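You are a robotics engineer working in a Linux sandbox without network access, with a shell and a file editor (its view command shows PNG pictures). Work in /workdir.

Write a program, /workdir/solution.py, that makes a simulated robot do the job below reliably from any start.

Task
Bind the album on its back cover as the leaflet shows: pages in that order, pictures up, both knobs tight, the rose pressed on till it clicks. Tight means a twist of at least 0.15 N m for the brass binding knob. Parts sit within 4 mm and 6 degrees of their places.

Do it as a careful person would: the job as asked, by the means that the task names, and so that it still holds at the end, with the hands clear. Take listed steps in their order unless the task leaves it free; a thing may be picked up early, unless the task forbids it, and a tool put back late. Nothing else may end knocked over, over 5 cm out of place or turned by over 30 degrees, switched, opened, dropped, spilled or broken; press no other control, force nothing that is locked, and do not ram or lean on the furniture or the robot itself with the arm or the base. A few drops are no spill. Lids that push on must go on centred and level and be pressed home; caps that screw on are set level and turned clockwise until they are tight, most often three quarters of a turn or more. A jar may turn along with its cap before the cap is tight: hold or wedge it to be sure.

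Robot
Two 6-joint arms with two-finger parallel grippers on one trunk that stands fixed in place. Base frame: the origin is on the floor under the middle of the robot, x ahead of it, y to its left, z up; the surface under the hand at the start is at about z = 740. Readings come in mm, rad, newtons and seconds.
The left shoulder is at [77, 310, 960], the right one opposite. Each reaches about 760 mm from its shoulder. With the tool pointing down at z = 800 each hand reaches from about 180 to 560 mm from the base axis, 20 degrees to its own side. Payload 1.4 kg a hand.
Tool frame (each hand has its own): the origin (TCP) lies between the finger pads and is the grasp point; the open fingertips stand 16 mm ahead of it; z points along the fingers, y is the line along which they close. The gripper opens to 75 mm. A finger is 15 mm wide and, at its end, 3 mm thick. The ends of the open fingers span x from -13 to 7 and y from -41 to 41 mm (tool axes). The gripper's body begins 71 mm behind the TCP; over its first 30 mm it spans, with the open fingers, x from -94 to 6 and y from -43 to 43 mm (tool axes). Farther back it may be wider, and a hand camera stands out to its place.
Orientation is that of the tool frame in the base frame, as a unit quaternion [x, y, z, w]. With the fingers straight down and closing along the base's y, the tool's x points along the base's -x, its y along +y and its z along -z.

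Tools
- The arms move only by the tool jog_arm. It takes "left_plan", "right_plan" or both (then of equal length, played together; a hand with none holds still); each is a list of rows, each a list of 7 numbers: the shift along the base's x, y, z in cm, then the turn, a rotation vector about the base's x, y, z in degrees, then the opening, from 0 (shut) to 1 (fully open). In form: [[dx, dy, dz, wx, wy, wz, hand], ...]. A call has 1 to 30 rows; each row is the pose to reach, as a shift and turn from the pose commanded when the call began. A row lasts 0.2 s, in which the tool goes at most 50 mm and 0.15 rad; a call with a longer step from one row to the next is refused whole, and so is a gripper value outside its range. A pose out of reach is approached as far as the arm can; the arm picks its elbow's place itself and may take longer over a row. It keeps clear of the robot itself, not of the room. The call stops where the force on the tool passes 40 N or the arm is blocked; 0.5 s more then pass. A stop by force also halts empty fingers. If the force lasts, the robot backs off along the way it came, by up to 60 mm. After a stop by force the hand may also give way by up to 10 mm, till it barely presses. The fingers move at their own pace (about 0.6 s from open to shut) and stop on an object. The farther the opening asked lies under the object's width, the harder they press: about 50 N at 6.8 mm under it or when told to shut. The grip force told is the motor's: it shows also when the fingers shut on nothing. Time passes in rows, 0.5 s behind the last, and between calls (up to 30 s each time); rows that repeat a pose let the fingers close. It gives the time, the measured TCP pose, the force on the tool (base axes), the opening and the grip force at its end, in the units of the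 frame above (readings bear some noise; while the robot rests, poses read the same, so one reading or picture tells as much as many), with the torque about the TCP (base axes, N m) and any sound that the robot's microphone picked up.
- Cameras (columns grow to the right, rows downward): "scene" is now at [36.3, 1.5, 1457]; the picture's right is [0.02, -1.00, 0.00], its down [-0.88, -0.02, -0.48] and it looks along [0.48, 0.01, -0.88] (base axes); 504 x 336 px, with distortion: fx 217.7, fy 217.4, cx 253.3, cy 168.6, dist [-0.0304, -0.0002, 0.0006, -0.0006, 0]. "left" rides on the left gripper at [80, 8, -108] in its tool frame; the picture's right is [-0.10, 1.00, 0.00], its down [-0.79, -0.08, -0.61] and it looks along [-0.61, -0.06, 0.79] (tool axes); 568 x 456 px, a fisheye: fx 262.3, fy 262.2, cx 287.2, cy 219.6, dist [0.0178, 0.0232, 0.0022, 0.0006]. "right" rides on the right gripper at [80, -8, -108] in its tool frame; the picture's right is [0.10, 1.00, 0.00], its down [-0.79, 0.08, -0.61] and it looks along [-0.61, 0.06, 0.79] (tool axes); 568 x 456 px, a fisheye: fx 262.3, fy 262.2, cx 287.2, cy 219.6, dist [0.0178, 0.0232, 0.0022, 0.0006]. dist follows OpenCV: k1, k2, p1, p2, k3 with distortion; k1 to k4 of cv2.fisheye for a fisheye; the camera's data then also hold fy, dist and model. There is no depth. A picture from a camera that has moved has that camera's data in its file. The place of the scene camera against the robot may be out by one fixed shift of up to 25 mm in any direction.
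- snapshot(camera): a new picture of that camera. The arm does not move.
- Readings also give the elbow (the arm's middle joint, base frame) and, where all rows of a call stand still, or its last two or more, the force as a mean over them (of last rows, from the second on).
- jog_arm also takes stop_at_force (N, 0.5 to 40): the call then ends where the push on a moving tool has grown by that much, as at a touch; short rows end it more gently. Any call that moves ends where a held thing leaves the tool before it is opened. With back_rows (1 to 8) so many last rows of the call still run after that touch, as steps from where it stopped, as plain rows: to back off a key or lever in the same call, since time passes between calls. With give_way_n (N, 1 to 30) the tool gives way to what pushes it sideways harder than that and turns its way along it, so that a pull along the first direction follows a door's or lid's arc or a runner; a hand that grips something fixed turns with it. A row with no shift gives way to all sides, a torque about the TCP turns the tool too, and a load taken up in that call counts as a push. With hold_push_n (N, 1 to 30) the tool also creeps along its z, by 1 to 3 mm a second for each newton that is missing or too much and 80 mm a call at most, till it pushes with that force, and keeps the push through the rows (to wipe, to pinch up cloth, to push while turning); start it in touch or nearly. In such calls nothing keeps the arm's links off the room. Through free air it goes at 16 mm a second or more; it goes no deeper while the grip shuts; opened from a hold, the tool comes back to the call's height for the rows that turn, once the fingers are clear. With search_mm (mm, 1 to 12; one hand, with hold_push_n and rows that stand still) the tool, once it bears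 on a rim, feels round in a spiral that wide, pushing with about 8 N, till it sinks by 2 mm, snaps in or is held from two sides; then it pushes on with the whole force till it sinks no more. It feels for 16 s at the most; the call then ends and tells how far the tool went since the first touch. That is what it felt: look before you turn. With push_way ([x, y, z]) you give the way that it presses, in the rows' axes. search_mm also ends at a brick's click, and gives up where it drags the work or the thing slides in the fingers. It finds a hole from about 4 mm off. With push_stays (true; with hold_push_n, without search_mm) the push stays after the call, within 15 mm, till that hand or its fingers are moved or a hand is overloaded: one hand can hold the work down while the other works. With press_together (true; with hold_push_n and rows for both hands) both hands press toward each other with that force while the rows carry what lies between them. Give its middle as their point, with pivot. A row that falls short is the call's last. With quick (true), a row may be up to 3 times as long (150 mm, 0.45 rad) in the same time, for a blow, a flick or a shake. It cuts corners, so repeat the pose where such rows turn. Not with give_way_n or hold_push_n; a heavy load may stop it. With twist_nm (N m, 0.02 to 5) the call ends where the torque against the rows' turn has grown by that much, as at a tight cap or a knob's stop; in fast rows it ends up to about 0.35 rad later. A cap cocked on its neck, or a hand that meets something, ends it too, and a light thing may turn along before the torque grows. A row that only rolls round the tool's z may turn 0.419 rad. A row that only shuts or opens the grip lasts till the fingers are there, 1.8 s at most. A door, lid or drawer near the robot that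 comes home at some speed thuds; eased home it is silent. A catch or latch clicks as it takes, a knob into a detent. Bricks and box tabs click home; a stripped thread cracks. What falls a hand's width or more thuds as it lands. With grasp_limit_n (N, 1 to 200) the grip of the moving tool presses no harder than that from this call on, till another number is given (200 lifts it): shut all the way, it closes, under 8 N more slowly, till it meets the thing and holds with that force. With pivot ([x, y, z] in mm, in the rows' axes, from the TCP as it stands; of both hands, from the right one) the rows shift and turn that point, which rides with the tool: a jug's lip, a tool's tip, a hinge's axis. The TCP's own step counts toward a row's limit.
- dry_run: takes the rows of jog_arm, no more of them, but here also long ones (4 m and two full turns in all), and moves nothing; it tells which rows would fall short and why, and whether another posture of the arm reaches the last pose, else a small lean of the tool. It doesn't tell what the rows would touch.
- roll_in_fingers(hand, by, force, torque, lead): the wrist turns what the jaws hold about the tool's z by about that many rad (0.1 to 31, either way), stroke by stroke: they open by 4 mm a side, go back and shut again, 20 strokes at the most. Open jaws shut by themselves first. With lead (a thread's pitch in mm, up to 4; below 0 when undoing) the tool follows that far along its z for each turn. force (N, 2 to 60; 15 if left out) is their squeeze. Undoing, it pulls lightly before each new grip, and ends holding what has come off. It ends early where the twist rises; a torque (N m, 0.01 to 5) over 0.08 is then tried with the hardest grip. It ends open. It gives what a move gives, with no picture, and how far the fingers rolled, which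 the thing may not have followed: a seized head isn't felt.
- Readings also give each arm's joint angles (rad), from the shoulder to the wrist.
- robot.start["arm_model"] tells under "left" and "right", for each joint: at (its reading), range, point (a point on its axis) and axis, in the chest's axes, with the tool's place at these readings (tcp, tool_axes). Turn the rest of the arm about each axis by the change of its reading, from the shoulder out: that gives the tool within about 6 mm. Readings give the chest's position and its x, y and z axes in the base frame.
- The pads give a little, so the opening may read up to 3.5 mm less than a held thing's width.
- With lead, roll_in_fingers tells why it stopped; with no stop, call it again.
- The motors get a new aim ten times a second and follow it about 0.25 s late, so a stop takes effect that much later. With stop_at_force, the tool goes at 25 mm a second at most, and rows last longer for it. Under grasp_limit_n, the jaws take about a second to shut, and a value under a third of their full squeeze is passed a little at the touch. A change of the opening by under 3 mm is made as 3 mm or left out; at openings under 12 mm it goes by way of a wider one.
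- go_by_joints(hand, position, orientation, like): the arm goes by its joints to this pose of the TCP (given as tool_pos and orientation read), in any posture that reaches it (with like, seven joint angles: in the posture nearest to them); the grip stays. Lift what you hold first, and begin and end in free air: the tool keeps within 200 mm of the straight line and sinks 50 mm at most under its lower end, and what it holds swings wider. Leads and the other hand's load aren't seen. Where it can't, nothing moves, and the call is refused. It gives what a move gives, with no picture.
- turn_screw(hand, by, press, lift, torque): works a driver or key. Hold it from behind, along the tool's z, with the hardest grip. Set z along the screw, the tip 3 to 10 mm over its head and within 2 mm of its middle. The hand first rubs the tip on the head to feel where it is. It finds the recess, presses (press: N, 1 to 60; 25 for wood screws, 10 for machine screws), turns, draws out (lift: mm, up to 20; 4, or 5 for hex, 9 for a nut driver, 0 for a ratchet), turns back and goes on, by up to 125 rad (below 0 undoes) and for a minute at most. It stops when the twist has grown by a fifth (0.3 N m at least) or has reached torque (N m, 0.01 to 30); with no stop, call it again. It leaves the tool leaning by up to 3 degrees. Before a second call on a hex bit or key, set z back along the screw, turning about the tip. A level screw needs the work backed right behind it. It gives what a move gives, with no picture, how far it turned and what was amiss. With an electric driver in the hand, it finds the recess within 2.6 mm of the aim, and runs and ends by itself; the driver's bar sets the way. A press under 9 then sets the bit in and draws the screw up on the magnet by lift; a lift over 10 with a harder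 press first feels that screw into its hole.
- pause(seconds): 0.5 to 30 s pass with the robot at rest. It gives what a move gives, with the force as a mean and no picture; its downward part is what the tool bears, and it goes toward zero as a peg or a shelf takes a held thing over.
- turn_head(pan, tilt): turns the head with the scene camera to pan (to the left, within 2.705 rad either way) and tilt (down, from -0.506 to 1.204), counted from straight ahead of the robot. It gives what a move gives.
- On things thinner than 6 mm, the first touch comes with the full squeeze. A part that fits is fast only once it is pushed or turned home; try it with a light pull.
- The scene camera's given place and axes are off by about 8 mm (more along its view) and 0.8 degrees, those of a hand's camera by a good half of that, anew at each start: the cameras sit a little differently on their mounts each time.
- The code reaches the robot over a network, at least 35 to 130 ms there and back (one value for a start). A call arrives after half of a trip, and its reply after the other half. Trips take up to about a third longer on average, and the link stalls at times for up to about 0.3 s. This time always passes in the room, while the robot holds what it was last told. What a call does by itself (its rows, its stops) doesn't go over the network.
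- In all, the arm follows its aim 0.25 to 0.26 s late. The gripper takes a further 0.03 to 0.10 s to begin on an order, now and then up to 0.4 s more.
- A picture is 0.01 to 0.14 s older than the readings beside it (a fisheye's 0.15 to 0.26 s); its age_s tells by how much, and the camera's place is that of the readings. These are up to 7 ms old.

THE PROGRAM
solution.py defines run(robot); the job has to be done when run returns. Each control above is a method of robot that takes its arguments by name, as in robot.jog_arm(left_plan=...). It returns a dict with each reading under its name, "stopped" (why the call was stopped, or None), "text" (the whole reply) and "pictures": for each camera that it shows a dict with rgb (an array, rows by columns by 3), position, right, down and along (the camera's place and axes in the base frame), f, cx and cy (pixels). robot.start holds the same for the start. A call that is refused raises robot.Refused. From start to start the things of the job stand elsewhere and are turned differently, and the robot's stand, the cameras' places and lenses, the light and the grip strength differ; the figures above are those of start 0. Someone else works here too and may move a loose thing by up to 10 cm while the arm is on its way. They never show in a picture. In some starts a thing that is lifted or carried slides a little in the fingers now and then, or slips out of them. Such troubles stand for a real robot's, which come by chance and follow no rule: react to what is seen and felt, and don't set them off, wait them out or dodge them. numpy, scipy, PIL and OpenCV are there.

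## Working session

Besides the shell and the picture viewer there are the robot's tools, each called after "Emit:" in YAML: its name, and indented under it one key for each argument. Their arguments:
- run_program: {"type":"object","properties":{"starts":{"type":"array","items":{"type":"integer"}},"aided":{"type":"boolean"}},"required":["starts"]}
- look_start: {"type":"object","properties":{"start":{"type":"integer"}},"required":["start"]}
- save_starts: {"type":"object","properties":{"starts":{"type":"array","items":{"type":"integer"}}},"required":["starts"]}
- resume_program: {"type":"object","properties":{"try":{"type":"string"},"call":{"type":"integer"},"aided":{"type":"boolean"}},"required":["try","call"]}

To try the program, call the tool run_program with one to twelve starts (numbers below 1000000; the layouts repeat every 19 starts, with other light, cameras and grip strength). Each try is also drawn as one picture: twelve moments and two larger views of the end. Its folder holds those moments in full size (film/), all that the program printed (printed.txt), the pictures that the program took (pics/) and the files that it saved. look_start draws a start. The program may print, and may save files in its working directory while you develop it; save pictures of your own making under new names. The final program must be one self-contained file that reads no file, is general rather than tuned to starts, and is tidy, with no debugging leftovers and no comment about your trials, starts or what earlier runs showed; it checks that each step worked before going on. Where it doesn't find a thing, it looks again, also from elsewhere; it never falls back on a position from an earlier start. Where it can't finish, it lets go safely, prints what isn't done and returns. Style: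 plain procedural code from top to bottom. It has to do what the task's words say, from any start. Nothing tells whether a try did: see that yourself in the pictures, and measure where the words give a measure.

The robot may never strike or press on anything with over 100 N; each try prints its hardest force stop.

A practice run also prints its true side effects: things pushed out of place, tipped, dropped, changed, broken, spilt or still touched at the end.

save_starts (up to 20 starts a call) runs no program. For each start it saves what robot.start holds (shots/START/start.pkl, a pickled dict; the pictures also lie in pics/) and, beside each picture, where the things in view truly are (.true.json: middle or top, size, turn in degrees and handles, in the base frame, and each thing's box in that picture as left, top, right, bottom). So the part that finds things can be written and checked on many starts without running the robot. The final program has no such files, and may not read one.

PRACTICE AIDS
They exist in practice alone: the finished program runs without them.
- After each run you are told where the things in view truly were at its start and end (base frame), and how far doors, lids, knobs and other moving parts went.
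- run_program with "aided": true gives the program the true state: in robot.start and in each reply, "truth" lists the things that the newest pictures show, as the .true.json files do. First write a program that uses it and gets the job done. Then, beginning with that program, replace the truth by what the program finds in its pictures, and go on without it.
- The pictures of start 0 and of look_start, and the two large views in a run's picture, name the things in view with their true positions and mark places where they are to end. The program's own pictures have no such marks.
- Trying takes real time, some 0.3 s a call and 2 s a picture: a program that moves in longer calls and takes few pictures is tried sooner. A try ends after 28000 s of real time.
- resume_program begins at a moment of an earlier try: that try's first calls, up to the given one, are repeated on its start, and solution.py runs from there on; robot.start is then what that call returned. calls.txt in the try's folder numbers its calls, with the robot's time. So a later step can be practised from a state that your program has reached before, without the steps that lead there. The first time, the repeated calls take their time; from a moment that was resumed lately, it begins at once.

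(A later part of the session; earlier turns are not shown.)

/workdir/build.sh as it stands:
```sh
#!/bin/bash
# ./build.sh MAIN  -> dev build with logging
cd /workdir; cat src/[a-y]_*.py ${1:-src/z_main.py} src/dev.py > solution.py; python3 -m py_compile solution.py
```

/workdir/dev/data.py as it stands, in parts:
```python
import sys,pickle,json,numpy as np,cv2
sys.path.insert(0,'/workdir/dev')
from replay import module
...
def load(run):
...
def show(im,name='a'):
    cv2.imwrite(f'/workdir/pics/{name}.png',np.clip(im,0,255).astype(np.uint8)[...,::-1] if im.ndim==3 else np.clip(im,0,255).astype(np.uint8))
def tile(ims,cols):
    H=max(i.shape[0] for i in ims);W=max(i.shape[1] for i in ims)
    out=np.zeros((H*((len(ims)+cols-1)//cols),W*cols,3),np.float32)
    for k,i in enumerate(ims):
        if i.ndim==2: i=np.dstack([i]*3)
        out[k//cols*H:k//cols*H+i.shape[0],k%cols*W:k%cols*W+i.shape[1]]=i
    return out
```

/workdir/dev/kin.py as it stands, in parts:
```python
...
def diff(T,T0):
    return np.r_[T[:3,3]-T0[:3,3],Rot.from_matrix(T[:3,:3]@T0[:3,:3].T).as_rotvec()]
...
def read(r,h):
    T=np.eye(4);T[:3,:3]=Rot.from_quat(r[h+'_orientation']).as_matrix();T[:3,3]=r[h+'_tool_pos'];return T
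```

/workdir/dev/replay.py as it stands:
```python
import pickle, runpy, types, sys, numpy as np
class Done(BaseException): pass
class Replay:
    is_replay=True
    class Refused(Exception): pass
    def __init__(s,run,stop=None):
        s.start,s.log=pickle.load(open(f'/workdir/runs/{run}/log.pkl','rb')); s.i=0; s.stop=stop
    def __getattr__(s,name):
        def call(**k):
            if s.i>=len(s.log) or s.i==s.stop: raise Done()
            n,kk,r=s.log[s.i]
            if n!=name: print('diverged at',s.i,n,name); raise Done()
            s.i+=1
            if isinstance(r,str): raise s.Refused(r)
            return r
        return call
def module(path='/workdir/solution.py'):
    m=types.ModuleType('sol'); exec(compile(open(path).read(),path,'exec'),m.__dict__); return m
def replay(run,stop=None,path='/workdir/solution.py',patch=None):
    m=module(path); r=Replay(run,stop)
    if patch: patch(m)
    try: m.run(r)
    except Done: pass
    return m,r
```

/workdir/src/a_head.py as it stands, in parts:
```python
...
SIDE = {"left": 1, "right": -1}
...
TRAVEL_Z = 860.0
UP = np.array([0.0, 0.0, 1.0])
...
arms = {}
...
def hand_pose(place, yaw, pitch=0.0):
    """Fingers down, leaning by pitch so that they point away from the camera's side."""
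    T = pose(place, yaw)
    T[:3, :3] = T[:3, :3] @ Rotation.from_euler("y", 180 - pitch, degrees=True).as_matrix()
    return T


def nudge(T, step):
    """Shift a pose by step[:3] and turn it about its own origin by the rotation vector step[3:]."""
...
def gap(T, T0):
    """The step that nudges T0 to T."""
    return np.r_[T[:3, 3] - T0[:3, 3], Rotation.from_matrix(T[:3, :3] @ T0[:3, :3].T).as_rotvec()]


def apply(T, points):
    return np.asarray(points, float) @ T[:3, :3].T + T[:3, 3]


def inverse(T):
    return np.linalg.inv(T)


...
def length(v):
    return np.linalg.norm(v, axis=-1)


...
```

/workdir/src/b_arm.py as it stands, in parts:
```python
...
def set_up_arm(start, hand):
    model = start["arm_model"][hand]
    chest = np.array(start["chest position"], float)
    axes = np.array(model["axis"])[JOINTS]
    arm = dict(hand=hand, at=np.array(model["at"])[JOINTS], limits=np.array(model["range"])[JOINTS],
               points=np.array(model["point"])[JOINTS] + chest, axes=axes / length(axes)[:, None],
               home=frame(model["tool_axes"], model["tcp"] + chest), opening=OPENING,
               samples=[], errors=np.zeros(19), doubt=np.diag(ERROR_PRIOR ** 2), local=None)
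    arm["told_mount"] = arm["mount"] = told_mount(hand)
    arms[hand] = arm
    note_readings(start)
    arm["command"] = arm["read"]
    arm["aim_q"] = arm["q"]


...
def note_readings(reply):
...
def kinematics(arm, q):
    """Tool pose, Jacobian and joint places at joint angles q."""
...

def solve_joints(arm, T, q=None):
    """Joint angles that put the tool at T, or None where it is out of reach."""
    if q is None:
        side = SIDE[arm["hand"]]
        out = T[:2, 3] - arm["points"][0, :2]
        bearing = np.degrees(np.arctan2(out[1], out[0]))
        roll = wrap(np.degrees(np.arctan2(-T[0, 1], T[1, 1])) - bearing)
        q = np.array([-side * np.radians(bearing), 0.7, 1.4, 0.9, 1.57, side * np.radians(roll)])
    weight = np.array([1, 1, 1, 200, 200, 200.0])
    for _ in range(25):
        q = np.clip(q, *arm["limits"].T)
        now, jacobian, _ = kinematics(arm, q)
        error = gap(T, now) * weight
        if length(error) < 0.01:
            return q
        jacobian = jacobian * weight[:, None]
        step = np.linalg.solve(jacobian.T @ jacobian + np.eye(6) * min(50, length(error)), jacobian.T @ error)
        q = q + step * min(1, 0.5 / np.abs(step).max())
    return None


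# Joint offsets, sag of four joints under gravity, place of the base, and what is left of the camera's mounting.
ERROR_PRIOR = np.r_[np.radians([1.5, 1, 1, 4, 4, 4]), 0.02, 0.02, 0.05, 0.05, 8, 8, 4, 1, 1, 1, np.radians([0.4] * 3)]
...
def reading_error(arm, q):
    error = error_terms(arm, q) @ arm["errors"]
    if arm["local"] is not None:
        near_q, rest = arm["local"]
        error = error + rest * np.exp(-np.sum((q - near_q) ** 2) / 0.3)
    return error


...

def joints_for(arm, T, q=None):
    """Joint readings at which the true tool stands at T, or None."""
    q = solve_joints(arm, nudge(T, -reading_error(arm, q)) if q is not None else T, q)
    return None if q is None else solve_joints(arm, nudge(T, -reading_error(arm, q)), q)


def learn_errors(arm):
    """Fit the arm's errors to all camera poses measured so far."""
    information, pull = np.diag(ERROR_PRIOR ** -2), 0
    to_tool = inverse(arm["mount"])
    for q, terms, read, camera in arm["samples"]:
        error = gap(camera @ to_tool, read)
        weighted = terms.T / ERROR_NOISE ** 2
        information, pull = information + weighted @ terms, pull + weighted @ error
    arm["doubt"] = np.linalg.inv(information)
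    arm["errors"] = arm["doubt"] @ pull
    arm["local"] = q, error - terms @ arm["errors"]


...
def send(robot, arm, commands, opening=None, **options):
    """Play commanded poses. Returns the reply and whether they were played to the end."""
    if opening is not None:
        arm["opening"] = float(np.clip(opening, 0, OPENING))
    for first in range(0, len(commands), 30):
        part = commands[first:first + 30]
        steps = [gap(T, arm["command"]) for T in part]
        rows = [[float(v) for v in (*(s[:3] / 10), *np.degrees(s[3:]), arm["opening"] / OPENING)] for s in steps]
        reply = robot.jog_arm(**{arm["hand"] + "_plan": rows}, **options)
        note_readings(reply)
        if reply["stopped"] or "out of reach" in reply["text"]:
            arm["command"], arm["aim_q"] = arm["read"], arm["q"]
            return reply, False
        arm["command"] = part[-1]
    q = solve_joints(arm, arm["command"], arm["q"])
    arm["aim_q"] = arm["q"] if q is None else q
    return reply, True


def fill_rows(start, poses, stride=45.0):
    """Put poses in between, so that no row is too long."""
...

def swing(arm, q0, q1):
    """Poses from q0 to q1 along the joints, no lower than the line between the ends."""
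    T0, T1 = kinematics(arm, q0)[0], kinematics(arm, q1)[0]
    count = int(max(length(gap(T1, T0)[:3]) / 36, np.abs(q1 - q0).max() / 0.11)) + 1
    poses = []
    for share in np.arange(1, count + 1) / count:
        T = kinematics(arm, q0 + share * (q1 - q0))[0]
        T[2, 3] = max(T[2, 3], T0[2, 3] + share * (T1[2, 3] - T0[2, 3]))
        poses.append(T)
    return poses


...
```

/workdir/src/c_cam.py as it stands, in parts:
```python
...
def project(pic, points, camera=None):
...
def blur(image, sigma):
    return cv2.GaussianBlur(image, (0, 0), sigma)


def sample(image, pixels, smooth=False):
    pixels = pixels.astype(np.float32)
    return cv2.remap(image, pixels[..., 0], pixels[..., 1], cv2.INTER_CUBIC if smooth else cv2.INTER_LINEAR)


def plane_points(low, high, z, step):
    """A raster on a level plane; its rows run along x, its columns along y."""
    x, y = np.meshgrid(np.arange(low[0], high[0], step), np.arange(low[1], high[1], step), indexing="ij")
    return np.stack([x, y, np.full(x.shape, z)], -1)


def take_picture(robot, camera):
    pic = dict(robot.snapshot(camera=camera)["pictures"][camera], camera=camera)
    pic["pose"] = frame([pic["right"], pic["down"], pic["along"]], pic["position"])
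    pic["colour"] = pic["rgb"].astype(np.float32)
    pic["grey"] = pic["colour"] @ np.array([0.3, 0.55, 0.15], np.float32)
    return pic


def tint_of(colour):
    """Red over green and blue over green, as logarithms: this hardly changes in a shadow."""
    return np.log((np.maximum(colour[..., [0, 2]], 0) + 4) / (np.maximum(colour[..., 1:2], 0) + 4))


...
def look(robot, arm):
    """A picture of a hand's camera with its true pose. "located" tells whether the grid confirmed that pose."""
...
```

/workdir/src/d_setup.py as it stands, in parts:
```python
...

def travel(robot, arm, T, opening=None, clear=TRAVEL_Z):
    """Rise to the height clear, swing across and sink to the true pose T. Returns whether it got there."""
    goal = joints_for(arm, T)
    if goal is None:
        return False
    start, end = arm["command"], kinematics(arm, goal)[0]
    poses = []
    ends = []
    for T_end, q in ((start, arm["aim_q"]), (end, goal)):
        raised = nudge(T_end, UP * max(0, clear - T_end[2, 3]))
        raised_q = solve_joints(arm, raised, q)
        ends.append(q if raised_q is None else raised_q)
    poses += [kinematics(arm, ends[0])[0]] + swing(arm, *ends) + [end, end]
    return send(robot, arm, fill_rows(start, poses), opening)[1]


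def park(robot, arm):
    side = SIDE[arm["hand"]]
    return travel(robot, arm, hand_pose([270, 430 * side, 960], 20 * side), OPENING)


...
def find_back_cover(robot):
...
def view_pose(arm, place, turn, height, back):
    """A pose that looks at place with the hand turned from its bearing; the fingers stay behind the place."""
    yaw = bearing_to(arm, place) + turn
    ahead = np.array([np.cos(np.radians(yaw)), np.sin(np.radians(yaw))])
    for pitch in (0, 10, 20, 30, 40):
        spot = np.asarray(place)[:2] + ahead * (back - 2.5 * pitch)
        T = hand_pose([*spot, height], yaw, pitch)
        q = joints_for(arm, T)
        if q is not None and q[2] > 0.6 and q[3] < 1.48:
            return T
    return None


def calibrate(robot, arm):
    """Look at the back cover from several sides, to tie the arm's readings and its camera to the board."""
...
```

View /workdir/pics/a.png

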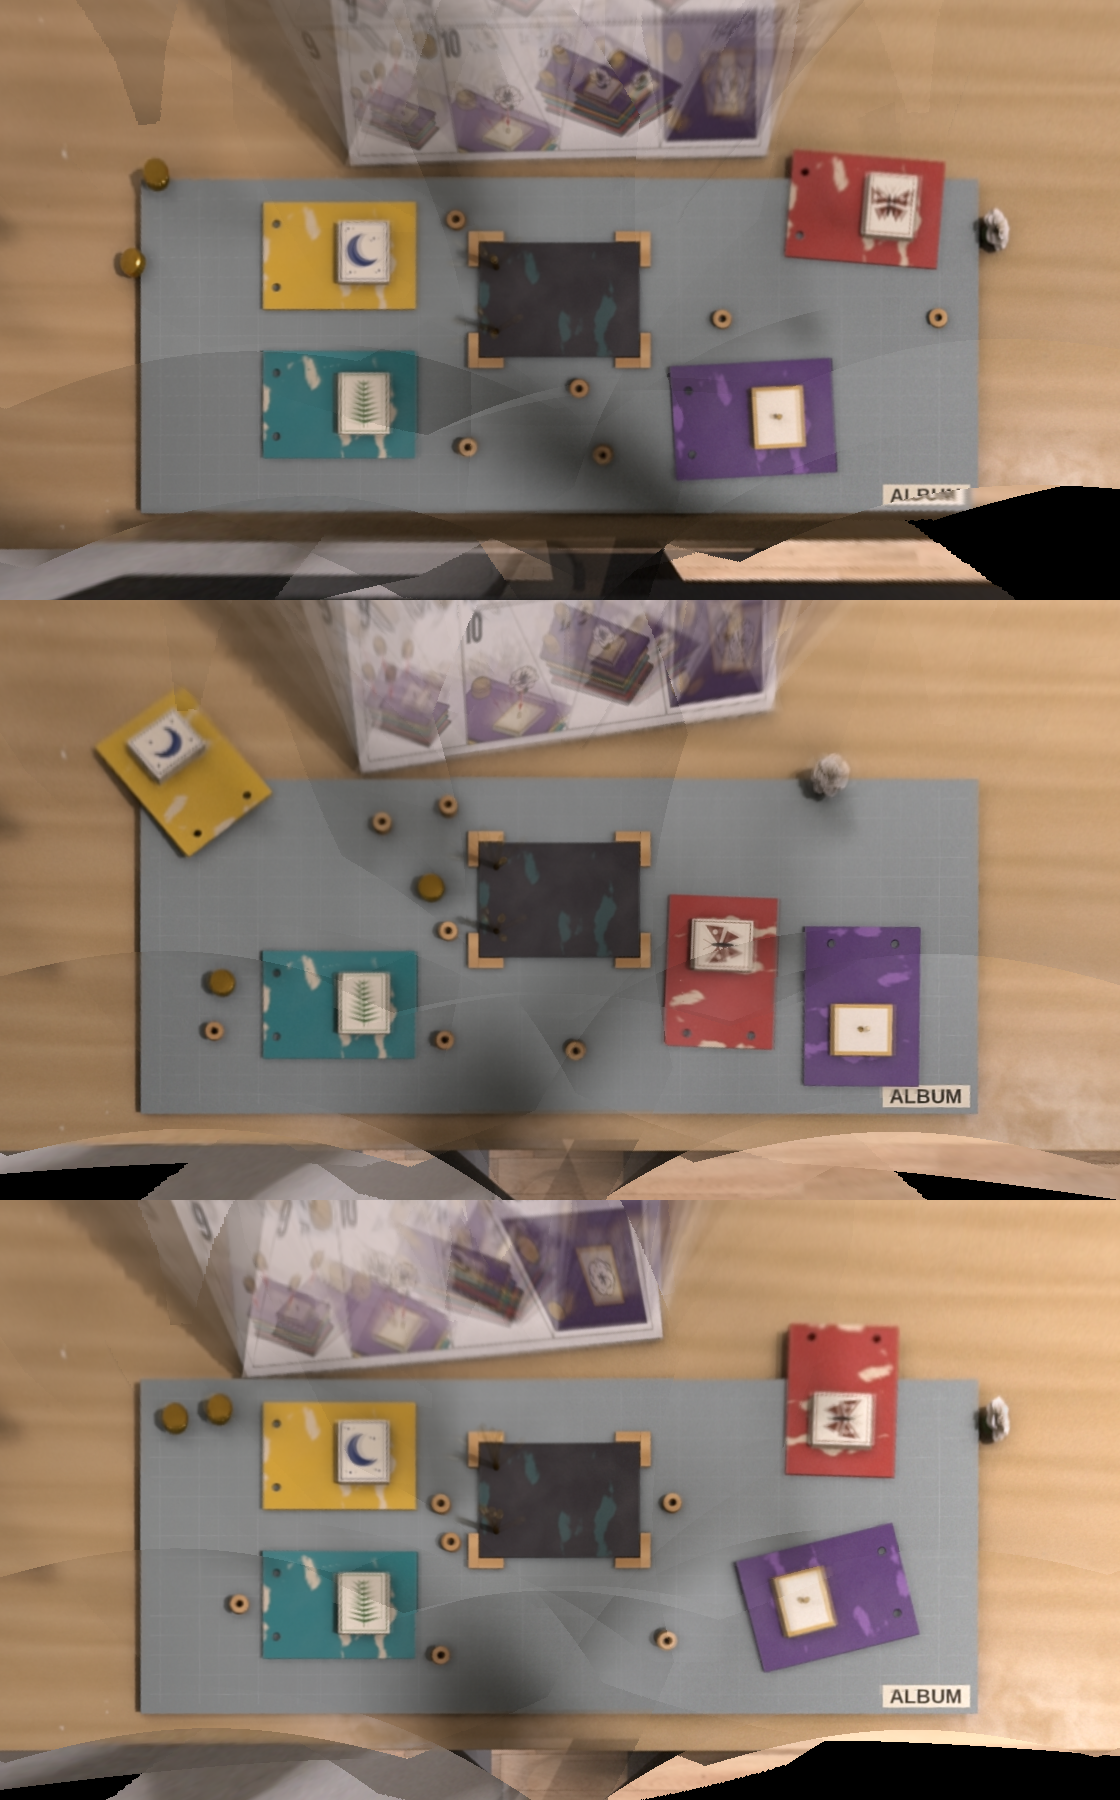

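```bash
cd /workdir && python3 - <<'E'
import re
s=open('src/b_arm.py').read()
a=s.index('def solve_joints'); b=s.index('# Joint offsets')
s=s[:a]+'''def measure_links(arm):
    """The arm's links in its own plane, as complex numbers, with the arm pointing ahead and the tool down."""
    q = arm["at"] * [0, 1, 1, 1, 0, 0] + [0, 0, 0, 0, np.pi / 2, 0]
    T, jacobian, _ = kinematics(arm, q)
    q[3] += np.arctan2(T[0, 2], -T[2, 2]) * np.sign(jacobian[4, 3])
    T, jacobian, places = kinematics(arm, q)
    wrist = np.r_[places[5, :2], places[4, 2]]
    flat = np.vstack([places[:4], wrist])[:, [0, 2]] @ [1, 1j]
    arm.update(square_q=q, square=T[:3, :3], wrist=apply(inverse(T), wrist), shoulder=flat[1] - flat[0].real,
               links=np.diff(flat[1:]), signs=np.sign(jacobian[[5, 4, 4, 4, 3, 5], range(6)]))


def solve_joints(arm, T):
    """Joint angles that put the tool at a pose, or at each of a stack of poses; NaN where it is out of reach."""
    poses = np.reshape(T, (-1, 4, 4))
    wrist = poses[:, :3, :3] @ arm["wrist"] + poses[:, :3, 3]
    out = (wrist[:, :2] - arm["points"][0, :2]) @ [1, 1j]
    facing = Rotation.from_rotvec(-np.angle(out)[:, None] * UP)
    pitch, lean, roll = (facing * Rotation.from_matrix(poses[:, :3, :3] @ arm["square"].T)).as_euler("YXZ").T
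    upper, fore, drop = arm["links"]
    span = np.abs(out) + 1j * wrist[:, 2] - drop * np.exp(-1j * pitch) - arm["shoulder"]
    cosine = (np.abs(span) ** 2 - abs(upper) ** 2 - abs(fore) ** 2) / (2 * abs(upper) * abs(fore))
    elbow = np.arccos(np.clip(cosine, -1, 1)) + np.angle(fore / upper)
    shoulder = np.angle((upper + fore * np.exp(-1j * elbow)) / span)
    turns = np.stack([np.angle(out), shoulder, elbow, pitch - shoulder - elbow, lean, roll], 1)
    q = arm["square_q"] + turns * arm["signs"]
    q[(np.abs(cosine) > 1) | np.any((q < arm["limits"][:, 0]) | (q > arm["limits"][:, 1]), 1)] = np.nan
    return q.reshape(*np.shape(T)[:-2], 6)


'''+s[b:]
s=s.replace('''    arms[hand] = arm
''','''    measure_links(arm)
    arms[hand] = arm
''')
open('/tmp/b_new.py','w').write(s)
E
cat src/a_head.py /tmp/b_new.py > /tmp/t.py; cat >> /tmp/t.py <<'E'
import pickle,time
np.set_printoptions(precision=4,suppress=True,linewidth=200)
st,log=pickle.load(open('/workdir/runs/007_start12/log.pkl','rb'))
for h in SIDE: set_up_arm(st,h)
for h,a in arms.items():
    print(a['square_q'],a['wrist'],a['links'],a['signs'],a['shoulder'])
    e=[];f=[]
    for n,k,r in log:
        if n=='jog_arm':
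            note_readings(r); e.append(solve_joints(a,a['read'])-a['q']); f.append(gap(kinematics(a,solve_joints(a,a['read']))[0],a['read']))
    print(np.abs(e).max(0),np.abs(f).max(0))
print([ (n,r['text']) for n,k,r in log if n=='jog_arm'][5])
E
python3 /tmp/t.py
```

```text
[0.     0.0558 1.8378 1.248  1.5708 0.    ] [ -43.9546   -0.0644 -166.3304] [ 14.6811+263.6j    251.3886 -20.8j     -0.0292 -74.0388j] [-1.  1.  1.  1.  1.  1.] (20.02596152688229+959.9j)
[0.0021 0.0037 0.0055 0.0048 0.0022 0.0023] [0.0277 0.0404 0.0134 0.0001 0.0001 0.    ]
[0.     0.3761 1.4474 1.3178 1.5708 0.    ] [ -43.9711    0.0144 -166.2985] [ 96.9759+245.5j    252.2382  -3.2j     -0.0307 -74.0148j] [ 1.  1.  1.  1. -1. -1.] (20.01723690898404+959.9j)
[0.0016 0.0028 0.0082 0.0049 0.0016 0.0017] [0.0234 0.0307 0.0027 0.0001 0.0001 0.    ]
('jog_arm', "t: 23.6\nleft_tool_pos: [341.9, 351.3, 909.1]\nleft_orientation: [-0.026, 0.999, 0.0, 0.033]\nleft_force: [-0.5, -0.2, -0.1]\nleft_mean force: [0.32, 0.18, -0.02]\nleft_moment: [0.0, 0.0, -0.03]\nleft_gripper_width: 0.0\nleft_gripper_force: 35.7\nleft_joint angles: [-0.168, 0.195, 0.0, 1.885, 0.995, 1.562, -0.115]\nleft_elbow: [130.1, 312.1, 1219.1]\nright_tool_pos: [269.5, -431.1, 959.7]\nright_orientation: [0.175, 0.984, -0.002, -0.004]\nright_force: [1.1, 0.9, 1.0]\nright_mean force: [0.7, 0.07, 0.54]\nright_moment: [0.0, -0.02, 0.0]\nright_gripper_width: 75.1\nright_gripper_force: 0.0\nright_joint angles: [-0.525, 0.079, 0.0, 1.826, 1.243, 1.576, -0.173]\nright_elbow: [95.0, -320.0, 1223.1]\nleft joints allow a turn about the tool's z of: [1.92, -2.269]\nchest position: [0.1, -0.1, 959.9]\nchest axes: [[1.0, 0.0, 0.0], [0.0, 1.0, 0.0], [0.0, 0.0, 1.0]]\nhead pan, tilt: [0.15, 1.0]")
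```

```bash
cd /workdir && cp /tmp/b_new.py src/b_arm.py && python3 - <<'E'
s=open('src/b_arm.py').read()
a=s.index('def joints_for'); b=s.index('def learn_errors')
s=s[:a]+'''def command_for(arm, T):
    """The pose to command so that the true tool stands at T, or None where that is out of reach."""
    command = T
    for _ in range(4):
        q = solve_joints(arm, command)
        if np.isnan(q[0]):
            return None
        last, command = command, nudge(T, -reading_error(arm, q))
    return last


'''+s[b:]
s=s.replace('''    arm["command"] = arm["read"]
    arm["aim_q"] = arm["q"]
''','''    arm["command"] = arm["read"]
''')
s=s.replace('''            arm["command"], arm["aim_q"] = arm["read"], arm["q"]
''','''            arm["command"] = arm["read"]
''')
s=s.replace('''    q = solve_joints(arm, arm["command"], arm["q"])
    arm["aim_q"] = arm["q"] if q is None else q
''','')
a=s.index('def swing'); 
s=s[:a]+'''def swing(arm, T0, T1):
    """Poses from T0 to T1 along the joints, no lower than the line between the ends."""
    q0, q1 = solve_joints(arm, np.array([T0, T1]))
    q0 = arm["q"] if np.isnan(q0[0]) else q0
    count = int(max(length(gap(T1, T0)[:3]) / 36, np.abs(q1 - q0).max() / 0.11)) + 1
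    poses = []
    for share in np.arange(1, count) / count:
        T = kinematics(arm, q0 + share * (q1 - q0))[0]
        T[2, 3] = max(T[2, 3], T0[2, 3] + share * (T1[2, 3] - T0[2, 3]))
        poses.append(T)
    return poses + [T1]


def rocking(arm, T, point):
    """A small turn about a point of the tool that works every joint free of its friction."""
    jacobian = kinematics(arm, solve_joints(arm, T))[1]
    twists = np.vstack([np.cross(np.eye(3), T[:3, 3] - apply(T, point)).T, np.eye(3)])
    rates = np.linalg.solve(jacobian, twists)
    wanted = np.array([0.011, 0.017, 0.02, 0.02, 0.018, 0.018])
    out = np.r_[T[:2, 3] - arm["points"][0, :2], 0]
    out /= length(out)
    turns = [a * out + b * np.cross(UP, out) + c * UP
             for a in (-0.035, -0.025, 0.025, 0.035) for b in (0.03, 0.045) for c in (-0.02, 0, 0.02)]
    return twists @ max(turns, key=lambda w: np.minimum(np.abs(rates @ w) / wanted, 1).sum() - 10 * length(w))
'''
open('src/b_arm.py','w').write(s)
s=open('src/d_setup.py').read()
a=s.index('def travel'); b=s.index('def park')
s=s[:a]+'''def travel(robot, arm, T, opening=None, clear=TRAVEL_Z):
    """Rise to the height clear, swing across and sink to the true pose T. Returns whether it got there."""
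    start, end = arm["command"], command_for(arm, T)
    if end is None:
        return False
    ends = [nudge(T_end, UP * max(0, clear - T_end[2, 3])) for T_end in (start, end)]
    ends = [T_end if np.isnan(solve_joints(arm, high)[0]) else high for high, T_end in zip(ends, (start, end))]
    return send(robot, arm, fill_rows(start, [ends[0]] + swing(arm, *ends) + [end, end]), opening)[1]


'''+s[b:]
s=s.replace('''        q = joints_for(arm, T)
        if q is not None and q[2] > 0.6 and q[3] < 1.48:''','''        q = solve_joints(arm, T)
        if q[2] > 0.6 and q[3] < 1.48:''')
open('src/d_setup.py','w').write(s)
E
cat > dev/main_settle.py <<'E'
SIZES = np.array([1, -.9, .8, -.7, .6, -.52, .45, -.38, .32, -.26, .2, -.15, .1, 0])
def run(robot):
    for hand in SIDE: set_up_arm(robot.start, hand)
    for hand in SIDE: park(robot, arms[hand])
    find_back_cover(robot)
    arm = arms['left']
    calibrate(robot, arm)
    tip = np.array([0, 0, 16.])
    def report(tag, T):
        c = arm['command']
        lag = apply(arm['read'], tip) - apply(c, tip)
        pic = look(robot, arm)
        e = apply(pic['tool'], tip) - apply(T, tip)
        print(tag, int(pic['score']), 'lag', lag, 'err', e, 'model', e - lag, 'rot', gap(pic['tool'], T)[3:] * 57.3)
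    def go(T, sizes, reach):
        start, end = arm['command'], command_for(arm, T)
        rock = rocking(arm, end, tip)
        step = gap(start, end)
        n = len(sizes)
        rows = [nudge(nudge(end, step * max(0, 1 - (k + 1) / reach)), rock * s) for k, s in enumerate(sizes)]
        send(robot, arm, fill_rows(start, rows))
    for place, yaw, pitch in (((430, 130, 790), -20, 0), ((540, 130, 790), -20, 20)):
        for name, sizes, reach in (('plain', np.zeros(6), 5), ('during', SIZES, 10), ('after', np.r_[0, 0, SIZES], 3), ('short', SIZES[[0, 3, 4, 7, 8, 11, 13]], 3), ('double', np.repeat(SIZES[[2, 5, 6, 9, 10, 13]], 2), 4)):
            T = hand_pose(place, yaw, pitch)
            travel(robot, arm, nudge(T, [0, 0, 35]), 36, 820)
            look(robot, arm)
            go(T, sizes, reach); report(name, T)
            for d in ([1.5, 0, 0], [0, 1.5, 0]):
                if name in ('during', 'plain'): continue
                T = nudge(T, d)
                go(T, sizes, 1); report('   small', T)
E
./build.sh dev/main_settle.py
```

```text
(no output)
```

Emit:
run_program:
  starts: [1]

```text
start 1: the program ran to its end; ended at 115 s after 76 calls; force stops 0; side effects: none; picture: runs/008_start1/film.png
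truly, at the start (base frame, mm): red album page middle [495.0, -220.0, 753.0], turned -90.0 degrees; wooden spacer ring middle [309.0, 101.0, 752.0], turned 68.0 degrees; wooden spacer ring middle [306.0, -131.0, 752.0], turned -163.0 degrees; teal album page middle [345.0, 220.0, 753.0], turned -90.0 degrees; wooden spacer ring middle [396.0, 326.0, 752.0], turned -126.0 degrees; wooden spacer ring middle [360.0, -95.0, 752.0], turned -135.0 degrees; yellow album page middle [495.0, 220.0, 753.0], turned -90.0 degrees; wooden spacer ring middle [366.0, -39.0, 752.0], turned -108.0 degrees; wooden spacer ring middle [549.0, -44.0, 752.0], turned 86.0 degrees; purple front cover middle [338.0, -273.0, 757.0], turned 76.0 degrees; brass binding knob middle [490.0, 402.0, 754.0], turned -25.0 degrees; brass binding knob middle [539.0, 96.0, 754.0], turned 110.0 degrees; white cover rose middle [508.0, -393.0, 758.0], turned 85.0 degrees; album project board middle [405.0, 0.0, 746.0], turned -90.0 degrees; back cover middle [450.0, 0.0, 772.0], turned -90.0 degrees; album leaflet middle [706.0, -49.0, 873.0], turned -88.0 degrees
truly, at the end (base frame, mm): red album page middle [495.0, -220.0, 753.0], turned -90.0 degrees; wooden spacer ring middle [309.0, 101.0, 752.0], turned 68.0 degrees; wooden spacer ring middle [306.0, -131.0, 752.0], turned -163.0 degrees; teal album page middle [345.0, 220.0, 753.0], turned -90.0 degrees; wooden spacer ring middle [360.0, -95.0, 752.0], turned -135.0 degrees; yellow album page middle [495.0, 220.0, 753.0], turned -90.0 degrees; wooden spacer ring middle [366.0, -39.0, 752.0], turned -108.0 degrees; wooden spacer ring middle [549.0, -44.0, 752.0], turned 86.0 degrees; purple front cover middle [338.0, -273.0, 757.0], turned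 76.0 degrees; brass binding knob middle [539.0, 96.0, 754.0], turned 110.0 degrees; white cover rose middle [508.0, -393.0, 758.0], turned 85.0 degrees; back cover middle [450.0, 0.0, 772.0], turned -90.0 degrees; album project board middle [405.0, 0.0, 746.0], turned -90.0 degrees; album leaflet middle [706.0, -49.0, 873.0], turned -88.0 degrees
[6 12s] calibrate left 0 0.73 25.93
[8 16s] calibrate left 45 0.8 24.89
[12 25s] calibrate left 20 0.77 25.54
plain 40 lag [ 0.54 -1.95  2.8 ] err [-0.4  -1.12  2.54] model [-0.94  0.83 -0.26] rot [-0.13 -0.23  0.04]
during 41 lag [ 1.59 -0.93  2.29] err [1.31 0.92 3.2 ] model [-0.28  1.86  0.91] rot [-0.35 -0.22  0.27]
after 44 lag [-0.61 -0.08  0.12] err [-1.7  -0.82  0.51] model [-1.09 -0.74  0.39] rot [-0.03  0.21 -0.13]
   small 44 lag [-0.33  0.76 -0.58] err [ 0.16  1.59 -0.11] model [0.49 0.83 0.47] rot [-0.12 -0.11  0.3 ]
   small 42 lag [-1.62  0.72 -0.02] err [-1.69  1.23  0.83] model [-0.06  0.51  0.85] rot [0.15 0.24 0.12]
short 41 lag [ 0.54 -0.38  0.64] err [-0.37 -0.69  1.22] model [-0.91 -0.31  0.58] rot [-0.13 -0.16 -0.03]
   small 42 lag [ 0.55  0.87 -1.67] err [-0.17  0.26 -1.14] model [-0.72 -0.61  0.54] rot [-0.03 -0.03 -0.18]
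   small 43 lag [-0.79  0.51 -1.71] err [-0.47  2.19 -0.9 ] model [0.33 1.67 0.81] rot [-0.08  0.16  0.31]
double 41 lag [-0.23  1.06  0.71] err [-1.14  0.12  1.5 ] model [-0.92 -0.93  0.8 ] rot [-0.11  0.21 -0.22]
   small 41 lag [-0.2   0.44 -0.21] err [-0.28  1.71 -0.16] model [-0.08  1.27  0.04] rot [-0.19  0.36  0.18]
   small 41 lag [-1.17  0.76 -0.94] err [-1.58  0.6  -0.3 ] model [-0.4  -0.15  0.64] rot [-0.11  0.32 -0.15]
plain 25 lag [0.01 0.2  2.94] err [0.09 0.64 3.6 ] model [0.08 0.44 0.66] rot [-0.11 -0.08  0.08]
during 24 lag [0.92 0.07 3.33] err [0.76 1.21 5.02] model [-0.16  1.14  1.69] rot [ 0.01 -0.73  0.64]
after 21 lag [0.2  0.74 0.02] err [0.34 1.57 1.2 ] model [0.14 0.82 1.18] rot [-0.14 -0.11  0.26]
   small 23 lag [-0.15  0.58  0.85] err [-0.18  1.32  1.6 ] model [-0.04  0.74  0.75] rot [0.03 0.01 0.39]
   small 23 lag [ 0.43 -0.21 -0.17] err [-0.08 -0.63  0.13] model [-0.51 -0.41  0.3 ] rot [-0.29  0.31 -0.14]
short 23 lag [-0.01  0.73 -0.08] err [0.07 1.59 1.63] model [0.08 0.86 1.7 ] rot [0.04 0.04 0.33]
   small 24 lag [-0.82  1.02 -2.78] err [-1.24 -0.14 -1.87] model [-0.42 -1.16  0.91] rot [ 0.1   0.22 -0.02]
   small 23 lag [-0.18 -1.4  -1.1 ] err [-0.77  0.33 -0.63] model [-0.58  1.73  0.47] rot [-0.26  0.22  0.15]
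double 23 lag [-0.9  -0.11 -0.57] err [-1.1  -0.98  0.51] model [-0.2  -0.86  1.08] rot [-0.19  0.45 -0.01]
   small 25 lag [-1.6  0.5 -1.6] err [-1.35  1.64 -1.13] model [0.24 1.14 0.47] rot [0.21 0.25 0.17]
   small 24 lag [-0.31 -1.03  1.51] err [-0.56  0.29  1.78] model [-0.25  1.32  0.27] rot [-0.15 -0.06  0.21]
[76 114s] cpu 9.09
```

```bash
cd /workdir && cat > dev/t15.py <<'E'
import sys; sys.path.insert(0,'/workdir/dev')
from replay import *
def patch(m):
    m.trace=lambda *a:None
    m.print=lambda *a,**k:None
    r0=m.rocking
    def rocking(arm,T,p):
        w=r0(arm,T,p); J=m.kinematics(arm,m.solve_joints(arm,T))[1]; st['rate']=np.linalg.solve(J,w)*1000; return w
    m.rocking=rocking
    l0=m.look
    def look(robot,arm):
        pic=l0(robot,arm)
        J=m.kinematics(arm,arm['q'])[1]
        print((np.linalg.solve(J,m.gap(pic['read'],arm['command']))*1000).round(1),(np.linalg.solve(J,m.gap(pic['tool'],pic['read']))*1000).round(1),m.gap(pic['read'],arm['read'])[:3],st.get('rate',np.zeros(1)).round(0),pic['age_s'])
        return pic
    m.look=look
st={}
m,r=replay('008_start1',patch=patch)
p=[x[2] for x in r.log if x[0]=='snapshot'][-1]
print(p['left_orientation'],p['left_tool_pos'],{k:v for k,v in p['pictures']['left'].items() if k!='rgb'})
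E
python3 dev/t15.py
```

```text
[ -0.2 -10.7   6.3 -11.    1.1   6.1] [  3.   36.  -60.4  78.4  10.5  29.2] [-0.47  0.63 -0.08] [0.] 0.219
[ 2.3 -8.9  0.7  1.4  0.2  3.9] [  3.1  34.3 -56.6  78.5   9.8  28.4] [-0.01  0.56  0.63] [-13.  31. -53.  53. -36. -31.] 0.225
[ 2.4  8.6 -1.8  2.9 -0.6  2.7] [  2.8  37.6 -58.3  76.1   9.6  28.7] [0.03 0.42 0.52] [-13.  31. -53.  53. -36. -31.] 0.216
[-1.6 -6.7 -1.   1.5 -2.8  0.1] [ -0.7  34.8 -56.9  77.8   8.4  28.2] [-0.4   0.57  0.62] [-13.  31. -53.  52. -37. -31.] 0.208
[ -1.6   1.1  16.5 -10.4  -4.3  -0.3] [ -2.   35.1 -55.2  74.4   8.4  28.2] [-0.19  0.35  0.38] [-13.  31. -53.  52. -37. -31.] 0.232
[-0.9 -3.1  4.2 -0.9 -2.7  0.5] [  1.6  35.3 -58.3  80.    9.1  28. ] [-0.15  0.27  0.25] [-13.  31. -53.  52. -36. -31.] 0.223
[-2.9 -2.2  3.6 -0.3 -1.5  0.1] [  0.2  33.3 -54.   74.    9.2  28.9] [-0.02  0.45  0.71] [-13.  31. -53.  53. -37. -31.] 0.204
[-0.5 -4.6  7.3  0.6  0.8  2.1] [ -0.2  33.9 -56.5  77.6   9.   28.1] [-0.09  0.32  0.39] [-13.  31. -53.  53. -36. -31.] 0.228
[-1.2  3.1 14.2 -7.  -0.2 -0.6] [ -2.   36.2 -56.6  74.7   9.9  27.9] [-0.39  0.23  0.55] [-13.  31. -53.  53. -36. -31.] 0.222
[-1.  -5.2  4.2 -3.5 -1.   1. ] [  0.4  34.6 -56.7  77.4  10.   27.7] [-0.16  0.44  0.46] [-13.  31. -53.  53. -36. -31.] 0.229
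[-1.8  0.6  3.4 -3.9  0.2 -3.4] [  2.2  34.6 -56.4  76.4   9.5  28. ] [-0.46  0.15  0.65] [-13.  31. -54.  53. -37. -31.] 0.202
[-1.8  0.9  3.3 -0.6 -1.4  0.4] [ -1.5  32.4 -52.8  73.5   8.4  27.5] [-0.1   0.42  0.7 ] [-13.  31. -53.  53. -36. -31.] 0.232
[-4.4  1.1 10.1 -4.6 -2.2 -0.3] [ -1.7  37.1 -57.5  75.4   9.   28. ] [-0.37  0.41  0.52] [-13.  31. -53.  53. -36. -31.] 0.213
[-3.9 -2.4  1.   3.5 -3.9 -4.3] [  2.1  34.6 -57.9  78.8   9.8  28.2] [-0.07  0.25  0.17] [-13.  31. -53.  52. -36. -31.] 0.233
[-3.   0.8 -1.4  4.1 -4.4 -2.1] [ -0.6  35.4 -58.   79.3   8.6  27.7] [-0.2   0.34  0.31] [-13.  31. -53.  53. -37. -31.] 0.211
[-2.2 -0.2  2.8  3.3 -4.5 -4.1] [  0.3  34.3 -56.   76.9   8.9  27.9] [-0.37  0.25  0.59] [-13.  31. -53.  53. -37. -31.] 0.209
[ 2.9 -8.7  5.6  8.9  0.4  3.8] [  5.2  29.  -44.   70.7  12.7  32.2] [-0.24  0.14  0.64] [-13.  31. -53.  53. -37. -31.] 0.215
[-0.1 -8.6  2.7  3.1  1.6  1.5] [  3.4  29.6 -48.9  75.7   9.4  31. ] [-0.12  0.16  0.35] [ 11.  28. -60.  62.  35.  18.] 0.224
[-1.1 12.   2.  -1.6 -1.2  0.1] [ -1.2  41.8 -65.1  87.2  -1.3  26.5] [-0.15  0.43  0.52] [ 11.  28. -60.  62.  35.  18.] 0.235
[-2.2 -8.6  1.3  1.7 -1.3  3.2] [  0.5  30.1 -48.6  75.7   8.4  31.8] [-0.07  0.45  0.51] [-11.  27. -60.  62. -35. -18.] 0.23
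[-2.8  9.7 10.1 -6.  -0.5  2.8] [  2.1  34.9 -53.9  79.5   8.4  31.7] [0.08 0.44 0.52] [-11.  27. -60.  62. -35. -18.] 0.231
[-3.4 -0.9 -1.7  4.6 -2.8  1.7] [  1.8  29.4 -46.3  72.8   9.7  31.2] [-0.17  0.53  0.67] [ 11.  28. -60.  62.  35.  18.] 0.208
[-1.3 -2.1 -2.8  7.3 -0.2  1.8] [  1.3  27.3 -42.5  69.1  12.1  33.9] [-0.14  0.15  0.59] [ 11.  28. -61.  62.  35.  18.] 0.205
[-1.   0.3 -2.2  2.1 -2.4  1.4] [  0.9  30.7 -48.8  75.4   6.9  31.3] [-0.27  0.19  0.54] [ 11.  28. -61.  62.  35.  18.] 0.226
[-4.3  8.7  2.7 -1.1 -7.1 -5.6] [ -1.6  34.2 -48.1  71.2   0.6  29.2] [0.11 0.46 0.36] [ 11.  28. -61.  62.  35.  18.] 0.224
[-4.4 -2.2  2.5 -0.2 -6.4  0.7] [  0.2  31.5 -50.4  76.7   8.8  31.1] [0.   0.47 0.46] [-11.  28. -60.  62. -35. -18.] 0.21
[-1.6  2.   3.6  0.6 -0.6  1.5] [  3.1  32.3 -52.3  76.   10.   30.2] [-0.61  0.2   0.66] [ 11.  28. -61.  62.  35.  18.] 0.233
[-1.2  1.9 -2.9  2.5 -6.2  0.5] [  2.3  30.1 -46.2  72.9  11.2  32.3] [0.03 0.9  0.89] [ 11.  28. -61.  62.  35.  18.] 0.233
[-3.9 -0.5 16.7 -7.6 -4.8 -1.6] [  2.4  25.  -34.6  61.2  14.9  32.6] [-0.11  0.57  0.56] [ 11.  28. -61.  62.  35.  18.] 0.233
[-0.1 -3.5  6.  -2.   0.2  3.5] [  2.9  30.8 -49.9  76.8   9.2  31.3] [0.01 0.39 0.68] [ 11.  28. -61.  62.  35.  18.] 0.227
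[ 0.3 -2.9  9.  -1.3  2.   1.8] [  1.3  33.2 -54.2  79.4   9.4  30.5] [-0.49  0.38  0.5 ] [ 11.  28. -61.  62.  35.  18.] 0.211
[-0.4 -5.4  2.4  2.1 -0.2  2.9] [  0.9  31.5 -50.2  76.3   8.6  31.2] [-0.06  1.24  0.35] [ 11.  28. -60.  62.  35.  18.] 0.218Traceback (most recent call last):
  File "/workdir/dev/t15.py", line 20, in <module>
    print(p['left_orientation'],p['left_tool_pos'],{k:v for k,v in p['pictures']['left'].items() if k!='rgb'})
          ~^^^^^^^^^^^^^^^^^^^^
KeyError: 'left_orientation'
```

```bash
cd /workdir/dev && cat > t16.py <<'E'
from data import *
m=module()
ims=[]
def crop(p,P,h=45,z=3):
    u,v=np.round(m.project(p,P)).astype(int)
    if not(h<u<568-h and h<v<456-h) or not p['free'][v,u]: return None
    return cv2.resize(p['colour'][v-h:v+h,u-h:u+h],None,fx=z,fy=z,interpolation=cv2.INTER_CUBIC)
for run in ['007_start5','007_start0','007_start12','007_start18']:
    pics,w,th=load(run)
    tg=[np.r_[w['jig']+[-32,63],778]]
    tg+=[[t['centre'] for t in th if k in t['name']] for k in ('ring','knob')]
    row=[]
    for c,n in zip(tg,(2,1,1)):
        c=np.reshape(c,(-1,3))
        o=sorted([(m.length(P-p['pose'][:3,3]),i,tuple(P)) for i,p in enumerate(pics) for P in c if crop(p,P) is not None])
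        row+=[crop(pics[i],np.array(P),40 if n==2 else 30,4 if n==2 else 5.3) for d,i,P in o[:n]]
    ims+=row
show(tile(ims,4))
E
python3 t16.py
```

```text
(no output)
```

View /workdir/pics/a.png

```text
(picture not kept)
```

```bash
cd /workdir
cd dev && cat > t17.py <<'E'
from data import *
m=module()
ims=[]
for run in ['007_start5','007_start0','007_start12','007_start18']:
    pics,w,th=load(run)
    c=[t['centre'] for t in th if 'rose' in t['name']][0]
    o=sorted([(m.length(c-p['pose'][:3,3]),i) for i,p in enumerate(pics) if (lambda u:0<u[0]<567 and 0<u[1]<455 and p['free'][int(u[1]),int(u[0])])(m.project(p,c))])
    for d,i in o[:2]+o[3:4]:
        p=pics[i]
        R=m.plane_points(c-40,c+40,c[2]+4,0.55)
        col=m.sample(m.blur(p['colour'],0.8),m.project(p,R))[::-1,::-1]
        t=m.tint_of(col)-p['tint']
        g=np.log(col.mean(2)+6)
        gr=np.hypot(*np.gradient(g))/0.55
        print(run,int(d),'rose tint',np.percentile(t[53:93,53:93].reshape(-1,2),[10,50,90],axis=0).T.ravel(),'grad',np.median(gr[53:93,53:93]).round(3),np.median(gr).round(3))
        ims+=[col,np.dstack([128+400*t[...,0],128+0*g,128+400*t[...,1]]),gr*1500]
show(tile(ims,9))
E
python3 t17.py
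```

```text
007_start5 173 rose tint [ 0.09  0.11  0.15 -0.15 -0.07 -0.03] grad 0.077 0.012
007_start5 174 rose tint [ 0.08  0.1   0.15 -0.15 -0.06 -0.03] grad 0.121 0.011
007_start5 201 rose tint [ 0.03  0.14  0.2  -0.48 -0.17 -0.04] grad 0.192 0.009
007_start0 181 rose tint [ 0.09  0.11  0.15 -0.16 -0.07 -0.04] grad 0.083 0.016
007_start0 183 rose tint [ 0.09  0.11  0.15 -0.16 -0.07 -0.03] grad 0.077 0.014
007_start0 302 rose tint [ 0.1   0.12  0.15 -0.15 -0.08 -0.05] grad 0.084 0.011
007_start12 172 rose tint [ 0.04  0.09  0.15 -0.16 -0.06  0.01] grad 0.073 0.01
007_start12 172 rose tint [ 0.09  0.13  0.19 -0.25 -0.12 -0.05] grad 0.121 0.015
007_start12 204 rose tint [ 0.04  0.11  0.17 -0.19 -0.08  0.02] grad 0.134 0.014
007_start18 175 rose tint [ 0.01  0.14  0.22 -0.43 -0.17 -0.08] grad 0.138 0.027
007_start18 178 rose tint [ 0.07  0.11  0.15 -0.15 -0.07 -0.02] grad 0.062 0.014
007_start18 217 rose tint [ 0.05  0.16  0.21 -0.41 -0.22 -0.07] grad 0.168 0.008
```

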